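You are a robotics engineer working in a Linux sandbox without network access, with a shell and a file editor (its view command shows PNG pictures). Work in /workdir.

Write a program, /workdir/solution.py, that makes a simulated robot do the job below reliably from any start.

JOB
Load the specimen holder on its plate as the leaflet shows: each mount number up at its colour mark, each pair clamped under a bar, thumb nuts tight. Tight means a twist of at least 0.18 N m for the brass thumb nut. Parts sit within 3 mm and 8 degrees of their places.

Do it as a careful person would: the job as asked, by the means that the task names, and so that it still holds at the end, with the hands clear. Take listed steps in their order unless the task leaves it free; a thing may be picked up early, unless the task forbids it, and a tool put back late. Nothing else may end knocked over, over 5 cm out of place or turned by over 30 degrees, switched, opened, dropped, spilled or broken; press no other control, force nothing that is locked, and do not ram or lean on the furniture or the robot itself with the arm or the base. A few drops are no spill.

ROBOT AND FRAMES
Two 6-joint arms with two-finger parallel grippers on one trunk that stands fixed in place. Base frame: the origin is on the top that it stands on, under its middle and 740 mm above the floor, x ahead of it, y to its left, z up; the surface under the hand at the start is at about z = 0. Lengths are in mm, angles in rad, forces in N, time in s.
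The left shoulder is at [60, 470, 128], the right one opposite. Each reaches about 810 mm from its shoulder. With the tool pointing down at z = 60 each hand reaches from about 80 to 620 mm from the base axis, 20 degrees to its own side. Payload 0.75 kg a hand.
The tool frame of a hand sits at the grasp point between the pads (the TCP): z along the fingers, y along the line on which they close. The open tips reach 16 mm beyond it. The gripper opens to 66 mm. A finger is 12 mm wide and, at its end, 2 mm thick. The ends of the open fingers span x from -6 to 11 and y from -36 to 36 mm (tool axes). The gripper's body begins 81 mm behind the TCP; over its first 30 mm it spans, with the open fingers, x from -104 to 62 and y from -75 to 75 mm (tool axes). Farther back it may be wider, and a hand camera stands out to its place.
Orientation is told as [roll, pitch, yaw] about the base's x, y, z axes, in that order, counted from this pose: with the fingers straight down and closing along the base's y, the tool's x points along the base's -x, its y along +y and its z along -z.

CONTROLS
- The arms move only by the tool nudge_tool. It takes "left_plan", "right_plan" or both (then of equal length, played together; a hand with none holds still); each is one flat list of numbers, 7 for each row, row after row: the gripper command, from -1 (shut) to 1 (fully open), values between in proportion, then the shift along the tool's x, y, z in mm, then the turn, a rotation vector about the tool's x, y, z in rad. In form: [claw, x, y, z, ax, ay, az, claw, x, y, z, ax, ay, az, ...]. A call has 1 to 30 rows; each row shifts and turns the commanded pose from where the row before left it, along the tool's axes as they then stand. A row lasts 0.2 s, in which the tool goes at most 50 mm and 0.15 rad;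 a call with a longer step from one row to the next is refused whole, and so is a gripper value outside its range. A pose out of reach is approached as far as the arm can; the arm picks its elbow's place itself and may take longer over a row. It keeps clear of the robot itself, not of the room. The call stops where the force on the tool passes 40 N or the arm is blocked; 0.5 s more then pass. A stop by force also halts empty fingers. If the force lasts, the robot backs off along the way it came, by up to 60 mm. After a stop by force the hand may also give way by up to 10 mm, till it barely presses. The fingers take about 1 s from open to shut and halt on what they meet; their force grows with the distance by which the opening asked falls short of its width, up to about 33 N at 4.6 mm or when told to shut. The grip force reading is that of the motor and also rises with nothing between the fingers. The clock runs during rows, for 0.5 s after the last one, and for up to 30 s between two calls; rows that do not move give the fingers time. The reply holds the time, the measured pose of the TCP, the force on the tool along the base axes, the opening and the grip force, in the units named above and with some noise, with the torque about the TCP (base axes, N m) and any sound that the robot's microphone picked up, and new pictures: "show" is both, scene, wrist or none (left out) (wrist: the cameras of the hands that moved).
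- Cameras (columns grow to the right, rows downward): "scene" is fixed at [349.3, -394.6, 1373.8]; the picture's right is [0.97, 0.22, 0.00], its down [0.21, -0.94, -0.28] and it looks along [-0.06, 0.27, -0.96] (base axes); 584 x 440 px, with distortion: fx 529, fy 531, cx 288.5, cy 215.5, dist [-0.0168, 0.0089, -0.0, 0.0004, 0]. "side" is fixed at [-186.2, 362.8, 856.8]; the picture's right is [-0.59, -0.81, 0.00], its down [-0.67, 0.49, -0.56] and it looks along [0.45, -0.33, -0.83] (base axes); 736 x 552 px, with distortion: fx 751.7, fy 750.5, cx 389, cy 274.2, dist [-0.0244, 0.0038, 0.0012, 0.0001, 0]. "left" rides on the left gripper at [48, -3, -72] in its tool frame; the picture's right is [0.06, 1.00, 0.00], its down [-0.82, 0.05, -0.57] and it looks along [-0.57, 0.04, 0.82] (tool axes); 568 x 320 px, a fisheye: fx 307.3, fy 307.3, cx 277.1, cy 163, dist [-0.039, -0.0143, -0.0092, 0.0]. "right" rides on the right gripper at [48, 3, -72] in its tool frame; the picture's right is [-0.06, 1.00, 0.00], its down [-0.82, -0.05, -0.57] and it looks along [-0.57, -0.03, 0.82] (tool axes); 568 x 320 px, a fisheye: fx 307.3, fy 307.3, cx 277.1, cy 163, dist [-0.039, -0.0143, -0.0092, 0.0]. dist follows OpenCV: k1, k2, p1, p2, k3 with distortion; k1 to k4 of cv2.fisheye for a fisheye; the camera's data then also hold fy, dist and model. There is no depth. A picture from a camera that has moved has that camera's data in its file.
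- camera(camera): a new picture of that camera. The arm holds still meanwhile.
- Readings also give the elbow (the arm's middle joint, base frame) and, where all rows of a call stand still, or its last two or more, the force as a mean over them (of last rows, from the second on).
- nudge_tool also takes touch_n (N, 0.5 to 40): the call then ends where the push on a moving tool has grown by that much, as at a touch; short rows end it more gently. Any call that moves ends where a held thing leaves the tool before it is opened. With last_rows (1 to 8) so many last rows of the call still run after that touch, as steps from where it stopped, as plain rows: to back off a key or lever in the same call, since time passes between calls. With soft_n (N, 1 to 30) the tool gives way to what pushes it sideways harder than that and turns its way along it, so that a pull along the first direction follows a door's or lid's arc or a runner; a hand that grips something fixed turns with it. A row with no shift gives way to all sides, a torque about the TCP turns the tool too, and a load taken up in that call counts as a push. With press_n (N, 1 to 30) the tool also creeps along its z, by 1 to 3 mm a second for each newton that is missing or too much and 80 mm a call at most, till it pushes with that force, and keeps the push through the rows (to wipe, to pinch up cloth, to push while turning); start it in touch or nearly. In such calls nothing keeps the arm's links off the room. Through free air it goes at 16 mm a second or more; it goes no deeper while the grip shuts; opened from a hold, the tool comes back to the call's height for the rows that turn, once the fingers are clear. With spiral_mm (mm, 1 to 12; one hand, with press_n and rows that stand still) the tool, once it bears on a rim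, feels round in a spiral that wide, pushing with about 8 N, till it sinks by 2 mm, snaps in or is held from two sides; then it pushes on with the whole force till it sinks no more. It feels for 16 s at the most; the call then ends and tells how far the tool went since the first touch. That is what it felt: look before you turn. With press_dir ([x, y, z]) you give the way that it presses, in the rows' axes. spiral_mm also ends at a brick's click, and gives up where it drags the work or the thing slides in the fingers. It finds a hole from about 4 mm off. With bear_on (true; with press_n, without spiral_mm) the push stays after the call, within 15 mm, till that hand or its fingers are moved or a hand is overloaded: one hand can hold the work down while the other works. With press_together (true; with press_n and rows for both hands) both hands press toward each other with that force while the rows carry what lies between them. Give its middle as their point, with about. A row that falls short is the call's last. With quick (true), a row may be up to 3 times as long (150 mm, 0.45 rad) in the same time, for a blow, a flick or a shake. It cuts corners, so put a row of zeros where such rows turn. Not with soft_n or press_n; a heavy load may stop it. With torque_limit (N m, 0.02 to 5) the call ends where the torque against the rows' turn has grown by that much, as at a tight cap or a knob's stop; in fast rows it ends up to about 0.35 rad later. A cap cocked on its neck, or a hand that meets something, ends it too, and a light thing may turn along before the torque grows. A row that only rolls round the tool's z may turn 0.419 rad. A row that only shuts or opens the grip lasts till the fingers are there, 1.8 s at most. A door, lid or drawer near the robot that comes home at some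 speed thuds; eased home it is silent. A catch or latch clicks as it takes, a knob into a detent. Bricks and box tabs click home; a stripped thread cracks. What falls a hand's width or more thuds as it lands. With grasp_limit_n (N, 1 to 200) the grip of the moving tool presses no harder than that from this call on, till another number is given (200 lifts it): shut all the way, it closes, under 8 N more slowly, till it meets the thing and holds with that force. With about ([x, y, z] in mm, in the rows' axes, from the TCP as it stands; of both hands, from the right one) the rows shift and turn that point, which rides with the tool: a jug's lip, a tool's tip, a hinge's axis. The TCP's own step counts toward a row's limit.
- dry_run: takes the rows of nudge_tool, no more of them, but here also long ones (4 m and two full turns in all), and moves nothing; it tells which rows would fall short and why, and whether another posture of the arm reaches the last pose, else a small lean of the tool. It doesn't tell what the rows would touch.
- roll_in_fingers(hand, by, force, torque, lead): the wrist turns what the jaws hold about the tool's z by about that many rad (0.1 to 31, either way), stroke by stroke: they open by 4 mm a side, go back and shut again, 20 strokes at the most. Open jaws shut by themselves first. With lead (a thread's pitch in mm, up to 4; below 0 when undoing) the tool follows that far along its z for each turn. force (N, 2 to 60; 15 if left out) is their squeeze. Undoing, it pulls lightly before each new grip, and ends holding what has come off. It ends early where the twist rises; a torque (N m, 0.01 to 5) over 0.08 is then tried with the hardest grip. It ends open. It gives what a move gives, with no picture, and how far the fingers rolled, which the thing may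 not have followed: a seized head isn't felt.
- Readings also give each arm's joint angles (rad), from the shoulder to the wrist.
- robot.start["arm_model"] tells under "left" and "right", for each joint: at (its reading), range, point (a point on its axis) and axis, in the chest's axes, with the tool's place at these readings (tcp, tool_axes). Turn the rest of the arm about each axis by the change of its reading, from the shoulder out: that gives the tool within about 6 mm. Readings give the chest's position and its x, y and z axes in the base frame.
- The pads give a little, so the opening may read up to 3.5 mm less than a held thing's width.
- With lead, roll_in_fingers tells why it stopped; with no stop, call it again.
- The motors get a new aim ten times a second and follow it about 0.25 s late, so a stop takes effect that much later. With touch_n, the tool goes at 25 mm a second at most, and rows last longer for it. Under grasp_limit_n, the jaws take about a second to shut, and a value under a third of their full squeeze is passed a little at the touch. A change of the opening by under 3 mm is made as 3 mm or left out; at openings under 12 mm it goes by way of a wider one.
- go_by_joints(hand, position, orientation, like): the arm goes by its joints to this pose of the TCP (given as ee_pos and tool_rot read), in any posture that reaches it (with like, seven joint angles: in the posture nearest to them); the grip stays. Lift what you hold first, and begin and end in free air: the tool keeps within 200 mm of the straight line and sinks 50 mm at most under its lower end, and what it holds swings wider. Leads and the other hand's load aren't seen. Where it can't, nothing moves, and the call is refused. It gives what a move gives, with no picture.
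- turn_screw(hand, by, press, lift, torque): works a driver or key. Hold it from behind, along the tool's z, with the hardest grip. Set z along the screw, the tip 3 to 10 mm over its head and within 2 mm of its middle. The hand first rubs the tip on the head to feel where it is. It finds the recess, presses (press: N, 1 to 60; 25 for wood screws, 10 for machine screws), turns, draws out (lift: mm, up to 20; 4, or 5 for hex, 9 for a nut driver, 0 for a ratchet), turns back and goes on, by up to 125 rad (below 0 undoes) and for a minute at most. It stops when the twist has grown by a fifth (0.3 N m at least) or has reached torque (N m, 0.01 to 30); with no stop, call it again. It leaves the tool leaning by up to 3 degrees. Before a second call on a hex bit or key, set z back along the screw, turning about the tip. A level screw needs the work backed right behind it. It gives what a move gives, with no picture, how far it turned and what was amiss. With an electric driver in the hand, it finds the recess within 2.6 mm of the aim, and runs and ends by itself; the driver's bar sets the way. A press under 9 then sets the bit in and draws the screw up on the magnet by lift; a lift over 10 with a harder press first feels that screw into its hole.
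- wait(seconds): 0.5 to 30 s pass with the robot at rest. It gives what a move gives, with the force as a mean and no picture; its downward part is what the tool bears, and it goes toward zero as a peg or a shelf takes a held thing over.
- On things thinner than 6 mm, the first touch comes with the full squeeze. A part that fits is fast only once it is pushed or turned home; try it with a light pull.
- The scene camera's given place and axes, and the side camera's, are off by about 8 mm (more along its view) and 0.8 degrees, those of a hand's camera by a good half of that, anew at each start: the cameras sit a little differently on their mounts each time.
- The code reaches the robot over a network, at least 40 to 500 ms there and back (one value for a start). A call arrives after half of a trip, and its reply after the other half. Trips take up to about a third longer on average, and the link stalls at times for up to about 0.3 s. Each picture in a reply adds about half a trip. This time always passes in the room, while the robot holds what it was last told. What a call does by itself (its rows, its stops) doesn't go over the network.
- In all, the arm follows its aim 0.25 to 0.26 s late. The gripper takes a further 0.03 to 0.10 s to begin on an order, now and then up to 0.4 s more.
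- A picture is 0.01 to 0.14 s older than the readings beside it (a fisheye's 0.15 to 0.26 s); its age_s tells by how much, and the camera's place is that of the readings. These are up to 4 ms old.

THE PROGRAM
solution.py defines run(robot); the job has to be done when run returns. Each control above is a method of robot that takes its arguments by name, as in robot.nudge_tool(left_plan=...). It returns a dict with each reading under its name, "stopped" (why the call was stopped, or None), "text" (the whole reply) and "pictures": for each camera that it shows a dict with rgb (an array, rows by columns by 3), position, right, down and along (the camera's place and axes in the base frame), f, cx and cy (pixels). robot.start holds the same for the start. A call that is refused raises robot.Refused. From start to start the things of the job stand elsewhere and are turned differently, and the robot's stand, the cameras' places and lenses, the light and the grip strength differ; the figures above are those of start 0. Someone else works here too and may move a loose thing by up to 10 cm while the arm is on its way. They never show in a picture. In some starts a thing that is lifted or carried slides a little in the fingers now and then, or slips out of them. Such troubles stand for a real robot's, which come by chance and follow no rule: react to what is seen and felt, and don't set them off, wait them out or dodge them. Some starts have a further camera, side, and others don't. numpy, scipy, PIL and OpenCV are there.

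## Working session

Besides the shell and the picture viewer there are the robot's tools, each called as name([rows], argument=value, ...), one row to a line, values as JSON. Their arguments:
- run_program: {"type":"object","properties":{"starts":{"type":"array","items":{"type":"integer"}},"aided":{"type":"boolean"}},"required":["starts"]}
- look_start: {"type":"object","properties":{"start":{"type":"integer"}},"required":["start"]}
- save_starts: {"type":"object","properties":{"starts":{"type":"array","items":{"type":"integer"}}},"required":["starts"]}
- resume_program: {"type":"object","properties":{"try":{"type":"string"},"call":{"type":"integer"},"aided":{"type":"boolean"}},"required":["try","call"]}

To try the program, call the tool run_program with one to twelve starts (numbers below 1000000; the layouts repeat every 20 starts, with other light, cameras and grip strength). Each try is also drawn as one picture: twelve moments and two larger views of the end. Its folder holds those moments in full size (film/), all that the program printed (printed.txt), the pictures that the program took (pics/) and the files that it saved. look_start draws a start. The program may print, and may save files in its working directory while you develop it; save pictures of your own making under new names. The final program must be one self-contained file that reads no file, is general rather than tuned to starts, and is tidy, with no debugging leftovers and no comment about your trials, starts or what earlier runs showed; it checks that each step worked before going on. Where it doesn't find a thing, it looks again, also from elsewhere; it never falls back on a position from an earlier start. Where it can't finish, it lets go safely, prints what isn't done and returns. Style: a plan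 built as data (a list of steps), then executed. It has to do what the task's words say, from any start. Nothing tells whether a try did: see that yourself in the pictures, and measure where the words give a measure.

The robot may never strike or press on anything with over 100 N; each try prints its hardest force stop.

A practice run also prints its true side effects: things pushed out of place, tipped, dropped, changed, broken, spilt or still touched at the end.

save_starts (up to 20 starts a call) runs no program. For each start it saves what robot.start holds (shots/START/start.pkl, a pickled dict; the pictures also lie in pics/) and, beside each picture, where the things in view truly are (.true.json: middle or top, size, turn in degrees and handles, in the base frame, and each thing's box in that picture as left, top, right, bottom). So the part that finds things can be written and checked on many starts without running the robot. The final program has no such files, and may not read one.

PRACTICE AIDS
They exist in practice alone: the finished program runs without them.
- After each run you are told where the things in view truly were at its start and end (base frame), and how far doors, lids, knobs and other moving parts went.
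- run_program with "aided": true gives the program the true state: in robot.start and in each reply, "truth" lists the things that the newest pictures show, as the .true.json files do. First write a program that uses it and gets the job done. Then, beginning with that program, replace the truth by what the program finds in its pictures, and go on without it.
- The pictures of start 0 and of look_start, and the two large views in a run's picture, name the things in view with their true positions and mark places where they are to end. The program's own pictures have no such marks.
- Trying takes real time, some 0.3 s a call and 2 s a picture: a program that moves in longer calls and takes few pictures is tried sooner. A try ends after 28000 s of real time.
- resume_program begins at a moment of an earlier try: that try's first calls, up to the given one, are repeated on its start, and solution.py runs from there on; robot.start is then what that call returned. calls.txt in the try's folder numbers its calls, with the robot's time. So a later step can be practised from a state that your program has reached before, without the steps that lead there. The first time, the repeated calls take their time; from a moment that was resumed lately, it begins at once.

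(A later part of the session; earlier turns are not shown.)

```bash
cd /workdir && ls && wc -l src/*.py && cat build.sh devhead.py rec.py && cat src/a_geom.py
```

```text
A.pkl
VS.pkl
__pycache__
ba.pkl
build.sh
dev.py
devhead.py
exp_cal.py
final.py
kin.py
mont.py
pics
pics.py
plot.py
rec.py
runs
shots
sol.py
solution.py
src
start0
t1.py
t10.py
t2.py
t3.py
t4.py
t5.py
t6.py
t7.py
t8.py
t9.py
u1.py
u10.py
u11.py
u12.py
u13.py
u14.py
u15.py
u16.py
u17.py
u2.py
u3.py
u4.py
u5.py
u6.py
u7.py
u8.py
u9.py
v
vis0.py
  302 src/a_geom.py
  172 src/b_view.py
  292 src/c_arm.py
  182 src/d_parts.py
  202 src/e_station.py
  309 src/f_job.py
 1459 total
#!/bin/bash
# sol.py: development build with logging; final.py: clean build
cd /workdir; cat src/[a-z]_*.py devhead.py > sol.py; cat src/[a-z]_*.py | grep -v '#dev$' > final.py
python -m py_compile sol.py final.py
case "$1" in dev) cp sol.py solution.py;; final) cp final.py solution.py;; esac


# ================================================================ development harness
import os, sys, pickle, time, traceback
sys.path.insert(0, '/workdir')
from rec import Recorder
np.set_printoptions(precision=2, suppress=True, linewidth=250)
DEV = {}
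def log(*a):
    if 'f' in DEV: print('[%d %.0f]' % (DEV['R'].n, next((l[2]['clock'] for l in DEV['R'].log[::-1] if l[2].get('clock')), 0)), *a, file=DEV['f'], flush=True)
def truth(part):
    R = DEV.get('R'); T = R and R.truth
    if not T: return ''
    y0 = {1: 65, 16: 65, 13: 15}.get(int(os.getcwd().split('start')[-1].split('_')[0]) % 20, -35)
    key = {'mount': part.colour + ' bolt', 'bar': 'clamp bar'}.get(part.kind, part.kind)
    c = [(np.array(t['centre']) - (320, y0, 0), t['yaw'], t['tilt']) for t in T if key in t['name']]
    return ('true', *min(c, key=lambda t: np.linalg.norm(t[0][:2] - part.p[:2]))) if c else 'no truth'
np.set_printoptions(legacy='1.25')
real_look = Station.look
def dev_look(self, arm):
    view = real_look(self, arm)
    if 'f' in DEV:
        copy = lambda ts: [(t.kind, t.colour, t.T.copy(), t.score) for t in ts if t]
        DEV.setdefault('looks', {})[DEV['R'].n] = dict(side=arm.side, T=view.T, tool=arm.tool, q=arm.q, opening=arm.opening, wood=view.wood,
            loose=copy(self.loose), placed=copy(self.placed), held=copy([self.held]), sighted=arm.sightings[-1][1] if arm.sightings else None)
    return view
Station.look = dev_look
real_run = run
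def run(robot):
    DEV['R'] = R = Recorder(robot); DEV['f'] = open('out.txt', 'w')
    try: real_run(R)
    except Exception:
        log(traceback.format_exc()); print(traceback.format_exc()[-400:])
    finally: R.save(); pickle.dump(DEV.get('looks'), open('looks.pkl', 'wb')); log('END cpu', round(time.process_time()))
"""Development: records or replays a robot."""
import pickle, time, os, numpy as np, cv2
class Recorder:
    def __init__(s,robot):
        s._r=robot; s.start=robot.start; s.Refused=robot.Refused; s.log=[('start',{},robot.start)]; s.truth=robot.start.get('truth'); s.n=0
    def __getattr__(s,name):
        f=getattr(s._r,name)
        def call(**k):
            try: r=f(**k)
            except s.Refused as e:
                print('REFUSED',name,e); s.log.append((name,k,{'refused':str(e)})); raise
            s.n+=1
            c=dict(r); c['pictures']={a:{x:y for x,y in p.items() if x!='rgb'} for a,p in r.get('pictures',{}).items()}; c['n']=s.n
            s.log.append((name,k,c))
            if r.get('truth'): s.truth=r['truth']
            if r.get('stopped') or 'out of reach' in r.get('text',''): print(f'  [{s.n}] {name} stopped:',r.get('stopped'),[x for x in r if 'reach' in x])
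            return r
        return call
    def save(s): pickle.dump(s.log,open('log.pkl','wb'))
class Refused(Exception): pass
class End(BaseException): pass
import glob, functools
@functools.cache
def files(run):
    log=pickle.load(open(run+'/log.pkl','rb'))
    F=sorted((f for f in glob.glob(run+'/pics/*.png') if '/000_' not in f),key=lambda f:int(os.path.basename(f).split('_')[0]))
    return dict(zip([r['n'] for n,k,r in log[1:] if r.get('pictures')],F))
def fill(run,r):
    for a,p in r.get('pictures',{}).items():
        if 'rgb' not in p: p['rgb']=cv2.imread(files(run)[r['n']])[...,::-1].copy()
    return r
class Replay:
    Refused=Refused
    def __init__(s,run):
        s.run=run; s.log=pickle.load(open(run+'/log.pkl','rb')); s.start=s.log[0][2]; s.i=0; s.n=0; s.truth=s.start.get('truth')
    def __getattr__(s,name):
        def call(**k):
            # pictures are matched in order; moves take the recorded readings up to the next picture
            if s.i+1>=len(s.log): raise End()
            n,kk,r=s.log[s.i+1]
            if name=='camera':
                while n!='camera':
                    s.i+=1
                    if s.i+1>=len(s.log): raise End()
                    n,kk,r=s.log[s.i+1]
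                if kk!=k: print('replay diverges',s.i,kk,k); raise End()
            elif n=='camera':
                j=s.i
                while s.log[j][0]=='camera': j-=1
                return s.log[j][2]
            s.i+=1; s.n=r.get('n',s.n)
            if 'refused' in r: raise Refused(r['refused'])
            if r.get('truth'): s.truth=r['truth']
            return fill(s.run,{**r,'pictures':{a:dict(p) for a,p in r.get('pictures',{}).items()}})
        return call
    def save(s): pass
import itertools
from dataclasses import dataclass, field
from functools import cache, cached_property

import cv2
import numpy as np

cv2.setNumThreads(1)


# ---------------------------------------------------------------- poses

X, Y, Z = np.eye(3)
DEG = np.pi / 180


def unit(v):
    return v / (np.linalg.norm(v, axis=-1, keepdims=True) + 1e-12)


def rot(w):
    """Rotation matrix of a rotation vector."""
    return cv2.Rodrigues(np.asarray(w, float))[0]


def rotvec(R):
    """Rotation vector of a rotation matrix."""
    w = np.array([R[2, 1] - R[1, 2], R[0, 2] - R[2, 0], R[1, 0] - R[0, 1]]) / 2
    sin, cos = np.linalg.norm(w), (np.trace(R) - 1) / 2
    if sin < 1e-4 and cos < 0:
        return cv2.Rodrigues(np.ascontiguousarray(R))[0].ravel()
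    return w * (np.arctan2(sin, cos) / sin if sin > 1e-12 else 1.0)


def pose(p=(0, 0, 0), R=np.eye(3)):
    T = np.eye(4)
    T[:3, :3], T[:3, 3] = R, p
    return T


def from_axes(p, axes):
    """Pose from three axes that are given with few digits."""
    u, _, vt = np.linalg.svd(np.array(axes, float).T)
    return pose(p, u @ vt)


def inv(T):
    return pose(-T[:3, :3].T @ T[:3, 3], T[:3, :3].T)


def apply(T, P):
    return np.asarray(P, float) @ T[:3, :3].T + T[:3, 3]


def shifted(T, d):
    return pose(T[:3, 3] + d, T[:3, :3])


def nudged(T, x):
    """T shifted by x[:3] and turned about its own origin by x[3:], in the outer axes."""
    return pose(T[:3, 3] + x[:3], rot(x[3:]) @ T[:3, :3])


def gap(A, B):
    """The x for which nudged(B, x) is A."""
    return np.r_[A[:3, 3] - B[:3, 3], rotvec(A[:3, :3] @ B[:3, :3].T)]


def flat(p, yaw=0.0):
    return pose(p, rot(Z * yaw))


def yaw_of(T):
    return np.arctan2(T[1, 0], T[0, 0])


def tilt_of(T):
    return np.arccos(np.clip(T[2, 2], -1, 1))


def wrap(a, period=2 * np.pi):
    return (a + period / 2) % period - period / 2


def polar(r, a, z=0.0):
    return np.array([r * np.cos(a), r * np.sin(a), z])


DOWN = np.diag([-1.0, 1.0, -1.0])


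def hand_pose(p, yaw=0.0, lean=0.0):
    """Tool pose with the fingers down, leaning by `lean` about the line on which they close."""
    return pose(p, rot(Z * yaw) @ rot(Y * lean) @ DOWN)


def spread(shift, turn, axes=np.eye(3)):
    """Information matrix of a pose from its standard deviations (mm, degrees) along given axes."""
    L = np.zeros((6, 6))
    L[:3, :3] = axes @ np.diag(1 / np.square(np.ones(3) * shift)) @ axes.T
    L[3:, 3:] = axes @ np.diag(1 / np.square(np.ones(3) * turn * DEG)) @ axes.T
    return L


# ---------------------------------------------------------------- shapes

@dataclass
class Solid:
    """An upright box or cylinder in its part's frame, with round holes (x, y, radius)."""
    centre: np.ndarray
    half: np.ndarray
    round: bool
    holes: tuple = ()

    def distance(self, P):
        d = np.abs(P - self.centre)
        if self.round:
            d = np.c_[np.hypot(d[:, 0], d[:, 1]) - self.half[0], d[:, 2] - self.half[2]]
        else:
            d = d - self.half
        return np.linalg.norm(np.maximum(d, 0), axis=1) + np.minimum(d.max(1), 0)

    def points(self):
        """A grid of points that fills it."""
        P = np.array(list(itertools.product(*(np.linspace(-h, h, int(h / 3.5) + 2) for h in self.half))))
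        if self.round:
            P[:, :2] *= np.minimum(1, self.half[0] / (np.hypot(P[:, :1], P[:, 1:2]) + 1e-9))
        return P + self.centre

    def hides(self, P, eye, margin):
        """Which of the points the solid, grown by margin, hides from the eye."""
        o, d, half = P - self.centre, eye - P + 1e-9, self.half + margin
        a, b = (-half - o) / d, (half - o) / d
        t0, t1 = np.maximum(np.minimum(a, b).max(1), 0), np.minimum(np.maximum(a, b).min(1), 1)
        if self.round:
            dd, od = (d[:, :2] ** 2).sum(1), (o[:, :2] * d[:, :2]).sum(1)
            root = np.sqrt(np.maximum(od ** 2 - dd * ((o[:, :2] ** 2).sum(1) - half[0] ** 2), 0))
            t0, t1 = np.maximum(t0, (-od - root) / dd), np.minimum(t1, (-od + root) / dd)
        hidden = t1 > t0
        for x, y, r in self.holes:
            ends = [np.hypot(*(P[:, :2] + t[:, None] * d[:, :2] - (x, y)).T) for t in (t0, t1)]
            hidden &= np.maximum(*ends) > r - margin
        return hidden


def cylinder(r, z0, z1, at=(0, 0), holes=()):
    return Solid(np.array([at[0], at[1], (z0 + z1) / 2]), np.array([r, r, (z1 - z0) / 2]), True, holes)


def box(hx, hy, z0, z1, at=(0, 0), holes=()):
    return Solid(np.array([at[0], at[1], (z0 + z1) / 2]), np.array([hx, hy, (z1 - z0) / 2]), False, holes)


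def ring(r, z, at=(0, 0), n=32):
    """Edge samples are rows of a point and its tangent."""
    a = (np.arange(n) + 0.5) * 2 * np.pi / n
    return np.c_[at[0] + r * np.cos(a), at[1] + r * np.sin(a), z + 0 * a, -np.sin(a), np.cos(a), 0 * a]


def line(a, b, step):
    a, b = np.array(a, float), np.array(b, float)
    n = max(2, round(np.linalg.norm(b - a) / step))
    t = (np.arange(n)[:, None] + 1) / (n + 1)
    return np.c_[a + t * (b - a), np.tile(unit(b - a), (n, 1))]


CORNERS = np.array([(-1, -1), (1, -1), (1, 1), (-1, 1)])


def frame(hx, hy, z, step, at=(0, 0)):
    c = np.c_[CORNERS * (hx, hy) + at, np.full(4, z)]
    return np.vstack([line(c[i - 1], c[i], step) for i in range(4)])


def moved(T, edges):
    return np.c_[apply(T, edges[:, :3]), edges[:, 3:] @ T[:3, :3].T]


@dataclass
class Shape:
    solids: list
    edges: np.ndarray = field(default_factory=lambda: np.zeros((0, 6)))
    outlined: list = field(default_factory=list)

    @cached_property
    def points(self):
        return np.vstack([s.points() for s in self.solids])

    @cached_property
    def radius(self):
        return max(np.linalg.norm(s.centre) + np.hypot(s.half[0], s.half[2] if s.round else np.hypot(*s.half[1:]))
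                   for s in self.solids)

    def edges_from(self, eye):
        """The edges that the eye sees, with the outlines of the round sides."""
        E = [self.edges]
        for s in self.outlined:
            dx, dy = (eye - s.centre)[:2]
            if np.hypot(dx, dy) > 1.5 * s.half[0]:
                for side in (-1, 1):
                    p = s.centre + polar(s.half[0], np.arctan2(dy, dx) + side * np.arccos(s.half[0] / np.hypot(dx, dy)))
                    E.append(line(p - Z * s.half[2], p + Z * s.half[2], 3))
        E = np.vstack(E)
        return E[~self.hides(E[:, :3], eye, -0.3)]

    def hides(self, P, eye, margin):
        return np.any([s.hides(P, eye, margin) for s in self.solids], axis=0)

    def distance(self, P):
        return np.min([s.distance(P) for s in self.solids], axis=0)


# The work's frame has its origin on the bench under the middle of the loading plate, x away from the robot.
BOARD_TOP, RACK_TOP, PLATE_TOP, PIN_TOP = 12.0, 20.0, 24.0, 40.0
BOARD_MIDDLE, BOARD_HALF, PLATE_HALF = (-10.0, 0.0), (130.0, 400.0), 80.0
PINS = [polar(58, a * DEG) for a in (0, 120)]

# Heights on the disc count from its underside.
DISC_RADIUS, LEDGE, DISC_TOP, KNOB_TOP, STUD_TOP = 69.0, 3.0, 12.0, 34.0, 42.0
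MARKS = {'red': 180 * DEG, 'green': 300 * DEG, 'black': 60 * DEG}
POCKETS = {c: [polar(45, a + s * 30 * DEG) for s in (-1, 1)] for c, a in MARKS.items()}
STUDS = {c: polar(39, a) for c, a in MARKS.items()}


def board_shape():
    pins = [cylinder(4, PLATE_TOP, PIN_TOP - 3, p) for p in PINS]
    solids = [box(*BOARD_HALF, 0, BOARD_TOP, BOARD_MIDDLE), box(PLATE_HALF, PLATE_HALF, BOARD_TOP, PLATE_TOP)]
    rim = frame(*np.subtract(BOARD_HALF, 0.4), BOARD_TOP, 7, BOARD_MIDDLE)
    by_leaflet = (rim[:, 0] > 0) & (np.abs(rim[:, 1]) < 220)  # too like the leaflet's own edge
    edges = [rim[~by_leaflet], frame(PLATE_HALF - 0.45, PLATE_HALF - 0.45, PLATE_TOP, 4)]
    return Shape(solids + pins, np.vstack(edges), pins)


def disc_shape():
    pockets = [p for pair in POCKETS.values() for p in pair]
    holes = tuple((p[0], p[1], 16.0) for p in pockets)
    knob = cylinder(12, DISC_TOP, KNOB_TOP)
    studs = [cylinder(3, DISC_TOP, STUD_TOP - 1, p) for p in STUDS.values()]
    edges = [ring(DISC_RADIUS + 0.2, DISC_TOP, n=120), ring(12, KNOB_TOP)]
    edges += [ring(16.7, DISC_TOP, p, 20) for p in pockets] + [ring(12, LEDGE, p, 20) for p in pockets]
    edges += [ring(5.2, DISC_TOP, p, 8) for p in PINS]
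    edges += [moved(flat(polar(60, a), a), frame(6, 11, DISC_TOP, 2.5)) for a in MARKS.values()]
    return Shape([cylinder(DISC_RADIUS, 0, DISC_TOP, holes=holes), knob] + studs, np.vstack(edges), [knob] + studs)


def mount_shape():
    body = cylinder(15, -11, 11)
    return Shape([body], np.vstack([ring(14.75, 11), ring(14.9, -11)]), [body])


def nut_shape():
    head, collar = cylinder(12.9, -3.5, 7.5), cylinder(7.7, -7.5, -3.5)
    rings = [ring(12.65, 7.35), ring(12.8, -3.5), ring(3.55, 7.5, n=16), ring(7.7, -7.5, n=16), ring(3.5, -7.5, n=12)]
    return Shape([head, collar], np.vstack(rings), [head, collar])


def bar_shape():
    posts = [line((*c, -5), (*c, 5), 3) for c in CORNERS * (33, 8)]
    faces = [e for z in (-5, 5) for e in (frame(33, 7.8, z, 3), ring(4.55, z, n=14))]
    return Shape([box(33, 8, -5, 5)], np.vstack(faces + posts))


@dataclass(eq=False)
class Thing:
    kind: str
    shape: Shape
    T: np.ndarray
    colour: str = ''
    score: float = 0.0

    @property
    def p(self):
        return self.T[:3, 3]

    @property
    def points(self):
        return apply(self.T, self.shape.points)

    def at(self, T):
        return Thing(self.kind, self.shape, T, self.colour)

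    def distance(self, P):
        return self.shape.distance(apply(inv(self.T), P))

    def top_under(self, P):
        """The height of an upright thing's top under or over each point; 0 beside it."""
        Q, top = apply(inv(self.T), P), np.zeros(len(P))
        for s in self.shape.solids:
            Q[:, 2] = s.centre[2]
            top = np.maximum(top, (s.distance(Q) <= 0) * (self.p[2] + s.centre[2] + s.half[2]))
        return top

    def hides(self, P, eye, margin):
        back = inv(self.T)
        return self.shape.hides(apply(back, P), apply(back, eye), margin)

    def edges_from(self, eye):
        return moved(self.T, self.shape.edges_from(apply(inv(self.T), eye)))


SHAPES = {'disc': disc_shape(), 'mount': mount_shape(), 'nut': nut_shape(), 'bar': bar_shape()}
BOARD = Thing('board', board_shape(), np.eye(4))
```

```bash
cd /workdir && cat src/b_view.py src/c_arm.py
```

```text
# ---------------------------------------------------------------- pictures

class View:
    """A picture, its lens and the pose T of its camera."""

    def __init__(self, picture, T):
        self.rgb, self.T = picture['rgb'], T
        self.f = np.array([picture['f'], picture.get('fy', picture['f'])])
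        self.c = np.array([picture['cx'], picture['cy']])
        self.k = np.array(picture.get('dist', np.zeros(5)))
        self.fisheye = picture.get('model') == 'fisheye'
        self.light = cv2.GaussianBlur((self.rgb.astype(np.float32) / 255) ** 2.2, (0, 0), 0.7)
        self.clear = np.zeros(self.rgb.shape[:2], np.uint8)
        self.clear[4:-4, 4:-4] = 1
        if self.fisheye:
            self.clear &= cv2.circle(np.zeros_like(self.clear), self.c.astype(int), int(self.f[0]), 1, -1)

    @property
    def eye(self):
        return self.T[:3, 3]

    def pixels(self, P):
        x, y, z = np.moveaxis((P - self.eye) @ self.T[:3, :3], -1, 0)
        k = self.k
        if self.fisheye:
            r = np.hypot(x, y) + 1e-9
            t = np.minimum(np.arctan2(r, z), 1.25)
            s = t * np.polyval([k[3], k[2], k[1], k[0], 1], t * t) / r
            u = x * s, y * s
        else:
            x, y = (np.clip(a / np.maximum(z, 1), -1.5, 1.5) for a in (x, y))
            r2 = x * x + y * y
            s = np.polyval([k[4], k[1], k[0], 1], r2)
            u = (x * s + 2 * k[2] * x * y + k[3] * (r2 + 2 * x * x),
                 y * s + 2 * k[3] * x * y + k[2] * (r2 + 2 * y * y))
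        return np.stack(u, -1) * self.f + self.c

    def ray(self, pixel):
        u = (np.asarray(pixel, float) - self.c) / self.f
        r = t = np.linalg.norm(u) + 1e-9
        for _ in range(8):
            t = min(1.25, r / np.polyval(np.r_[self.k[3::-1] if self.fisheye else self.k[1::-1], 1], t * t))
        return self.T[:3, :3] @ unit(np.r_[u / r * (np.tan(t) if self.fisheye else t), 1])

    def onto(self, pixel, z):
        d = self.ray(pixel)
        return self.eye + d * (z - self.eye[2]) / min(d[2], -0.05)

    def cover(self, outline):
        """Marks what lies behind a polygon in space as hidden."""
        P = np.vstack([np.linspace(a, b, 20) for a, b in zip(outline, np.roll(outline, -1, 0))])
        polygon = [np.round(self.pixels(P)).astype(np.int32)]
        cv2.fillPoly(self.clear, polygon, 0)
        cv2.polylines(self.clear, polygon, True, 0, 5)

    def shows(self, P):
        u = np.clip(np.round(self.pixels(P)).astype(int), 0, np.array(self.clear.shape[::-1]) - 1)
        return self.clear[u[..., 1], u[..., 0]] > 0

    def sample(self, pixels):
        return cv2.remap(self.light, pixels.astype(np.float32), None, cv2.INTER_LINEAR,
                         borderMode=cv2.BORDER_REPLICATE)

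    def across(self, E):
        """Pixels of edge samples and the directions across them."""
        u = self.pixels(E[:, :3])
        t = unit(self.pixels(E[:, :3] + 0.05 * E[:, 3:]) - u)
        return u, np.c_[-t[:, 1], t[:, 0]]

    def offsets(self, E, reach):
        """For each edge sample: pixels across it per mm, how far off the picture's edge is, and if there is one."""
        u, n = self.across(E)
        s = np.arange(-reach - 1, reach + 1.01, 0.5)
        profile = self.sample(u[:, None] + s[:, None] * n[:, None])
        gain = 116 * (profile.mean(1, keepdims=True) + 0.01) ** -0.545
        slope = np.linalg.norm((profile[:, 2:] - profile[:, :-2]) * gain, axis=2)
        before, here, after, s = slope[:, :-2], slope[:, 1:-1], slope[:, 2:], s[2:-2]
        merit = here * (here >= np.maximum(before, after)) * np.exp(-0.5 * (s / (0.8 * reach)) ** 2)
        best = np.arange(len(E)), merit.argmax(1)
        bend = before[best] - 2 * here[best] + after[best] - 1e-9
        d = s[best[1]] + 0.5 * np.clip(0.5 * (before[best] - after[best]) / bend, -1, 1)
        g = np.stack([((self.pixels(E[:, :3] + 0.05 * e) - u) * n).sum(1) / 0.05 for e in np.eye(3)], 1)
        return g, d, (merit[best] > 0) & (here[best] > 5)

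    @cached_property
    def edge_maps(self):
        """How much each pixel looks like an edge, for eight directions, with a blank border."""
        image = 16 * np.sqrt(cv2.GaussianBlur(self.rgb.astype(np.float32), (0, 0), 0.7) + 10)
        gx, gy = cv2.Sobel(image, cv2.CV_32F, 1, 0) / 8, cv2.Sobel(image, cv2.CV_32F, 0, 1) / 8
        xx, xy, yy = (gx * gx).sum(2), (gx * gy).sum(2), (gy * gy).sum(2)
        turns = [(float(np.cos(k * np.pi / 8)), float(np.sin(k * np.pi / 8))) for k in range(8)]
        slopes = [np.sqrt(np.maximum(xx * c * c + 2 * xy * c * s + yy * s * s, 0)) for c, s in turns]
        maps = []
        for k in range(8):
            m = cv2.dilate(np.clip((slopes[k] - 1.5 * slopes[k - 4]) / 12, 0, 1), np.ones((3, 3)))
            maps.append(np.pad((cv2.GaussianBlur(m, (0, 0), 1.5) - 0.2) * self.clear, BORDER))
        return np.array(maps)

    def slide(self, E, span):
        """The best shift of the edges in the picture, up to span pixels, after its score."""
        u, n = self.across(E)
        k = np.round(np.arctan2(n[:, 1], n[:, 0]) / (np.pi / 8)).astype(int) % 8
        windows = np.lib.stride_tricks.sliding_window_view(self.edge_maps, (2 * span + 1,) * 2, axis=(1, 2))
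        u = np.round(u).astype(int) + BORDER - span
        inside = np.all((u >= 0) & (u < windows.shape[2:0:-1]), axis=1)
        scores = windows[k[inside], u[inside, 1], u[inside, 0]].sum(0)
        row, column = np.unravel_index(scores.argmax(), scores.shape)
        return scores[row, column], np.array([column, row]) - span


BORDER = 90


@dataclass
class Match:
    """How well a model's edges lie on the picture's."""
    hits: int = 0
    share: float = 0.0  # of the samples in view
    quality: float = 0.0  # the same, but near misses count in part and the worst direction counts extra
    information: np.ndarray = None


def fit(view, E, mover, expected, trust, reaches):
    """Adjusts the pose of mover (the view itself, or what the edges E belong to) till E lies on the picture's edges."""
    if len(E) < 8:
        return Match()
    start = mover.T
    for reach in reaches:
        now = E if mover is view else moved(mover.T @ inv(start), E)
        g, d, found = view.offsets(now, reach)
        J = np.c_[g, np.cross(now[:, :3] - mover.T[:3, 3], g)] * (-1 if mover is view else 1)
        x = np.zeros(6)
        for _ in range(4):
            w = found / (1 + ((d - J @ x) / (0.25 * reach)) ** 2)
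            H = J.T @ (J * w[:, None])
            x = np.linalg.solve(H + trust, J.T @ (w * d) + trust @ gap(expected, mover.T))
        mover.T = nudged(mover.T, x)
    misses = np.abs(d - J @ x) / np.maximum(1, 0.6 * np.linalg.norm(g, axis=1))
    hits, close = found & (misses < 1), found / (1 + misses ** 4)
    facing = (view.across(now)[1] @ np.array([polar(1, a)[:2] for a in np.arange(8) * np.pi / 8]).T) ** 8
    worst = np.min((close @ facing + 1) / (facing.sum(0) + 2))
    return Match(int(hits.sum()), hits.mean(), 0.7 * close.mean() + 0.3 * worst, H)


def edges_in(view, things, others=(), shown=True):
    """The edges of things that neither they nor the others hide from the view."""
    parts = []
    for thing in things:
        E = thing.edges_from(view.eye)
        E = E[view.shows(E[:, :3])] if shown else E
        for other in {*things, *others} - {thing}:
            E = E[~other.hides(E[:, :3], view.eye, -0.3)]
        parts.append(E)
    return np.vstack(parts)


def search_camera(view, things, steps, span):
    """Takes the best of the given changes of the camera's pose, each with the best change of its aim."""
    start, E, tried = view.T, edges_in(view, things, shown=False), []
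    for step in steps:
        view.T = step(start)
        score, (du, dv) = view.slide(E, span)
        tried.append((score, view.T @ pose(R=rot([dv / view.f[1], -du / view.f[0], 0]))))
    view.T = max(tried, key=lambda t: t[0])[1]


def locate_camera(view, things, others, trust, reaches=(6, 5, 4)):
    expected = view.T
    fit(view, edges_in(view, things, others), view, expected, trust, reaches)
    return fit(view, edges_in(view, things, others), view, expected, trust, (3, 2, 2))


# ---------------------------------------------------------------- arms

class Trouble(Exception):
    """Something did not go as meant."""


OPEN, TIP = 66.0, 15.0
PLAY = np.array([2, 12, 6, 2, 3.5, 2.5]) * 1e-3  # how far friction lets each joint rest from its aim
GRAIN = np.repeat([0.1, 0.01 * DEG], 3)  # the smallest steps that a row holds


def on_finger(side, opening, points):
    """Tool coordinates of points whose y counts outward from a finger's pad."""
    return (np.array(points, float) + Y * opening / 2) * (1, side, 1)


def finger_edges(opening):
    ends = [(8.35, 2, 15), (13.6, 14.2, -12), (8.35, 0.1, 15), (-1.7, 0, 15), (-1.7, 0, 15), (-15.9, 3.95, -25)]
    pairs = np.vstack([on_finger(side, opening, ends) for side in (-1, 1)]).reshape(-1, 2, 3)
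    return np.vstack([line(a, b, 1.5) for a, b in pairs])


def finger_outline(side, opening):
    """What a finger and its knuckle hide from the hand's camera."""
    return on_finger(side, opening, [(8.35, 0, 15), (8.35, 2, 15), (14.5, 16.2, -16.5), (25, 9, -41), (25, 90, -41),
                                     (-30, 90, -75), (-34, 6, -75), (-1.7, 0, 15)])


@cache
def hand_points(opening):
    """Points on the outside of the fingers, the knuckles, the camera and the gripper's body."""
    finger = [(x, y, TIP + 1 - s) for s in (0, 4, 8, 12, 17, 23, 30, 40)
              for x in np.linspace(-3 - 0.36 * s, 9 + 0.2 * s, 3) for y in (0, 2.5 + 0.45 * s)]
    knuckle = list(itertools.product((-20, 2, 25), (10, 26, 42), (-32, -55)))
    camera = list(itertools.product((30, 70), (-22, 22), (-60,)))
    body = list(itertools.product(np.linspace(-104, 62, 7), np.linspace(-75, 75, 5), (-81, -130)))
    return np.vstack([on_finger(side, opening, finger + knuckle) for side in (-1, 1)] + [camera, body])


def given_pose(picture):
    return from_axes(picture['position'], [picture['right'], picture['down'], picture['along']])


def lever(point, pivot):
    """How a pose at point changes when it is shifted and turned about the pivot."""
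    J = np.eye(6)
    J[:3, 3:] = np.cross(np.eye(3), point - pivot).T
    return J


class Linkage:
    """An arm's six joints in the base frame."""

    def __init__(self, start, side):
        model = start['arm_model'][side]
        live = [i for i, axis in enumerate(model['axis']) if np.any(axis)]
        chest = np.array(start[side + '_ee_pos']) - model['tcp']
        self.at, self.range = np.array(model['at'])[live], np.array(model['range'])[live]
        self.points, self.axes = np.array(model['point'])[live] + chest, unit(np.array(model['axis'])[live])
        self.tool = from_axes(chest + model['tcp'], model['tool_axes'])
        self.length = np.linalg.norm(np.diff(self.points[[1, 2, 4]], axis=0), axis=1).sum()

    def forward(self, q):
        """The tool's pose, its Jacobian and the joints' places."""
        T, points, axes = np.eye(4), [], []
        for point, axis, turn in zip(self.points, self.axes, q - self.at):
            points.append(apply(T, point))
            axes.append(T[:3, :3] @ axis)
            R = rot(axis * turn)
            T = T @ pose(point - R @ point, R)
        T, points = T @ self.tool, np.array(points)
        return T, np.c_[np.cross(axes, T[:3, 3] - points), axes].T, points

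    def inverse(self, T, q):
        """The joint angles for a tool pose, found from q on, or None."""
        weight = np.array([1, 1, 1, 200, 200, 200])
        for _ in range(30):
            here, J, _ = self.forward(q)
            miss, J = gap(T, here) * weight, J * weight[:, None]
            if np.abs(miss).max() < 0.01:
                return q
            step = np.linalg.solve(J.T @ J + np.eye(6), J.T @ miss)
            q = q + step * min(1, 0.5 / (np.abs(step).max() + 1e-9))
        return None


class Arm:
    """An arm that is moved by true poses in the work's frame and learns its own errors from its camera."""

    def __init__(self, robot, side):
        self.robot, self.side, self.links = robot, side, Linkage(robot.start, side)
        self.q = self.links.at.copy()
        self.aim = self.q.copy()
        self.opening, self.grip, self.reply = robot.start[side + '_finger_gap'], OPEN, robot.start
        self.offsets, self.base = np.zeros(6), np.eye(4)
        self.mount = self.given_mount = inv(self.links.tool) @ given_pose(robot.start['pictures'][side])
        self.rough_base, self.sightings, self.finger_sightings = self.base, [], []

    # -- where things are

    def tool_at(self, q):
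        return self.base @ self.links.forward(q + self.offsets)[0]

    @property
    def tool(self):
        return self.tool_at(self.q)

    @property
    def shoulder(self):
        return apply(self.base, self.links.points[1])

    def bearing(self, p):
        """The yaw of the way from the shoulder to p."""
        return np.arctan2(*(p - self.shoulder)[1::-1])

    def reaches(self, T, stretch=0.98):
        links = self.links
        wrist = apply(inv(self.base) @ T @ inv(links.tool), links.points[4])
        return np.linalg.norm(wrist - links.points[1]) < stretch * links.length

    def joints_for(self, T, stretch=0.98):
        """Joint readings that put the tool at T with room to spare, or None."""
        links = self.links
        q = links.inverse(inv(self.base) @ T, links.at) if self.reaches(T, stretch) else None
        if q is None:
            return None
        q = wrap(q - self.offsets)
        return q if np.all((q > links.range[:, 0] + 0.06) & (q < links.range[:, 1] - 0.06)) else None

    # -- calibration

    def picture(self):
        """A new view from the hand's camera, placed by the joints' readings."""
        picture = self.robot.camera(camera=self.side)['pictures'][self.side]
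        self.q = self.links.inverse(given_pose(picture) @ inv(self.given_mount), self.q)
        view = View(picture, self.tool @ self.mount)
        for side in (-1, 1):
            view.cover(apply(self.tool, finger_outline(side, self.opening)))
        return view

    def sight_fingers(self):
        """Finds how the camera sits on the hand from the edges of the empty fingers."""
        view = View(self.robot.camera(camera=self.side)['pictures'][self.side], self.mount)
        E = finger_edges(self.opening)
        if not self.finger_sightings:
            tried = []
            for z in range(-24, 25, 4):
                view.T = shifted(self.given_mount, Z * z)
                score, shift = view.slide(E, 45)
                tips = Z * TIP
                moved_tips = view.eye + view.ray(view.pixels(tips) + shift) * np.linalg.norm(tips - view.eye)
                tried.append((score, shifted(view.T, tips - moved_tips)))
            view.T = max(tried, key=lambda t: t[0])[1]
        match = fit(view, E, view, self.given_mount, spread(6, 0.5), (8, 6, 4, 3, 2, 2))
        if match.share > 0.5:
            self.finger_sightings.append((view.T, softened(match.information, 0.25, 0.3)))
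            self.calibrate()
        return match.share > 0.5

    def learn(self, view, match):
        self.sightings.append((self.q, view.T, softened(match.information, 0.4, 0.1)))
        self.calibrate()
        view.T = self.tool @ self.mount

    def calibrate(self):
        """Fits the joints' offsets, the base's place and the camera's mount to all that the camera has seen."""
        blocks = np.split(np.eye(18), 3)
        for _ in range(3):
            terms = [(blocks[0], -self.offsets, np.diag(1 / np.square(np.array([2, 1.5, 1.5, 3, 3, 3]) * DEG))),
                     (blocks[1], gap(self.rough_base, self.base), spread(np.array([20, 20, 5]), np.array([0.5, 0.5, 2]))),
                     (blocks[2], gap(self.given_mount, self.mount), spread(6, 0.5))]
            terms += [(blocks[2], gap(T, self.mount), L) for T, L in self.finger_sightings]
            for q, T, L in self.sightings:
                tool, J, _ = self.links.forward(q + self.offsets)
                tool = self.base @ tool
                camera = tool @ self.mount
                J = np.c_[lever(camera[:3, 3], tool[:3, 3]) @ np.kron(np.eye(2), self.base[:3, :3]) @ J,
                          lever(camera[:3, 3], self.base[:3, 3]), np.kron(np.eye(2), tool[:3, :3])]
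                terms.append((J, gap(T, camera), L))
            x, weights = np.zeros(18), np.ones(len(terms))
            for _ in range(3):
                x = np.linalg.solve(sum(w * J.T @ L @ J for w, (J, r, L) in zip(weights, terms)),
                                    sum(w * J.T @ L @ r for w, (J, r, L) in zip(weights, terms)))
                weights[3:] = [1 / (1 + (r - J @ x) @ L @ (r - J @ x) / 30) for J, r, L in terms[3:]]
            self.offsets = self.offsets + x[:6]
            self.base, self.mount = nudged(self.base, x[6:12]), nudged(self.mount, x[12:])

    # -- moving

    def read(self, reply):
        self.reply, self.opening = reply, reply[self.side + '_finger_gap']
        roll, pitch, yaw = reply[self.side + '_tool_rot']
        T = pose(reply[self.side + '_ee_pos'], rot(Z * yaw) @ rot(Y * pitch) @ rot(X * roll) @ DOWN)
        angles = np.delete(reply[self.side + '_joint angles'], 2)
        q = self.links.inverse(T, angles)
        self.q = angles if q is None else q

    def send(self, steps, **options):
        """Plays steps (shift and turn in the tool's axes) and tells if they all ran."""
        for i in range(0, len(steps), 30):
            plan = [float(v) for step in steps[i:i + 30] for v in (2 * self.grip / OPEN - 1, *step)]
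            reply = self.robot.nudge_tool(**{self.side + '_plan': plan}, **options)
            self.read(reply)
            if reply['stopped'] or 'out of reach' in reply['text']:
                self.aim = self.q.copy()
                return False
        return True

    def path(self, goals, pace, start=None):
        """Joint readings, one set a row, along straight lines from the start (or from here) through the goals."""
        marks = [self.q if start is None else self.joints_for(start, 0.993)] + [self.joints_for(T, 0.993) for T in goals]
        if any(q is None for q in marks):
            raise Trouble(f'the {self.side} arm does not reach')
        joints = []
        for q, end in zip(marks, marks[1:]):
            begin = self.tool_at(q)
            way = gap(self.tool_at(end), begin)
            turn = max(np.linalg.norm(way[3:]), abs(end[5] - q[5]) - abs(end[0] - q[0]))
            n = int(1.5 * max(np.linalg.norm(way[:3]) / pace, turn / 0.11)) + 1
            for t in np.arange(1, n + 1) / n:
                t = t * t * (3 - 2 * t)
                between = q + t * (end - q)
                T = inv(self.base) @ pose(begin[:3, 3] + t * way[:3], self.tool_at(between)[:3, :3])
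                straight = self.links.inverse(T, between + self.offsets)
                joints.append(between if straight is None else straight - self.offsets)
        return joints

    def drive(self, joints, trust=0.5):
        """Sends the joints through these readings, a row each, and leads every joint that moves by its play.

        In free air, where the joints come to rest shows where they are aimed; trust weighs that.
        """
        here, sides, aimed, steps = self.q, np.zeros(6), self.links.forward(self.aim)[0], []
        for q in joints:
            moves = np.abs(q - here) > 5e-4
            here, sides = np.where(moves, q, here), np.where(moves, np.sign(q - here), sides)
            self.aim = here + sides * PLAY
            goal = self.links.forward(self.aim)[0]
            way = gap(goal, aimed)
            for left in range(int(max(np.linalg.norm(way[:3]) / 49, np.linalg.norm(way[3:]) / 0.148)) + 1, 0, -1):
                step = gap(inv(aimed) @ goal, np.eye(4)) / left
                steps.append(np.round(step / GRAIN) * GRAIN)
                aimed = aimed @ nudged(np.eye(4), steps[-1])
        if not self.send(steps + [np.zeros(6)]):
            raise Trouble(f'the {self.side} arm was stopped ({self.reply["stopped"] or "out of reach"})')
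        miss = self.q - here
        self.aim = self.aim + trust * (miss + (sides == 0) * (np.abs(miss) > 4e-4) * np.sign(miss) * PLAY)

    def move(self, *goals, pace=35.0, trust=None):
        joints = self.path(goals, pace)
        far = np.linalg.norm(goals[-1][:3, 3] - self.tool[:3, 3])
        self.drive(joints, min(0.5 + far / 200, 1) if trust is None else trust)

    def settle(self, goal, within=1.2):
        """Corrects the tool's pose a few times, till it is that near the goal, and tells if it is."""
        for attempt in range(5):
            miss = gap(goal, self.tool)
            if np.linalg.norm(miss[:3]) < within and np.linalg.norm(miss[3:]) < 1.2 * DEG:
                return True
            if attempt < 4:
                self.move(goal)
        return False

    def lower(self, rider, target):
        """Brings a frame that rides with the tool onto a target a little below it.

        The wrist lines it up and the shoulder alone lowers it, since each joint that moves adds scatter.
        """
        shoulder, wrist = 1, [3, 4, 5]
        for attempt in range(6):
            tool, J, _ = self.links.forward(self.q + self.offsets)
            here = tool @ rider
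            J = (lever(here[:3, 3], tool[:3, 3]) @ J)[np.ix_([0, 1, 2, 5], [shoulder] + wrist)]
            turns = np.linalg.solve(J, gap(inv(self.base) @ target, here)[[0, 1, 2, 5]])
            off = np.linalg.norm(J[:, 1:] * turns[1:] * np.c_[[1, 1, 1, 40]], axis=0) > 0.3 + 0.05 * attempt
            log('   trim', J[:2, 1:3] @ turns[1:3], turns[3] / DEG)  #dev
            if attempt == 5 or not off.any():
                break
            self.drive([self.q + (turns[1:] * off) @ np.eye(6)[wrist]], 0.6)
        self.drive([self.q + t * turns[0] * np.eye(6)[shoulder] for t in (0.25, 0.5, 0.75, 1)], 0)

        self.grip = opening
        self.send([np.zeros(6)] * 2)


def softened(information, shift, turn):
    """The information that is left when a pose is also uncertain by that much (mm, degrees)."""
    floor = spread(shift, turn)
    return floor - floor @ np.linalg.solve(information + floor, floor)
```

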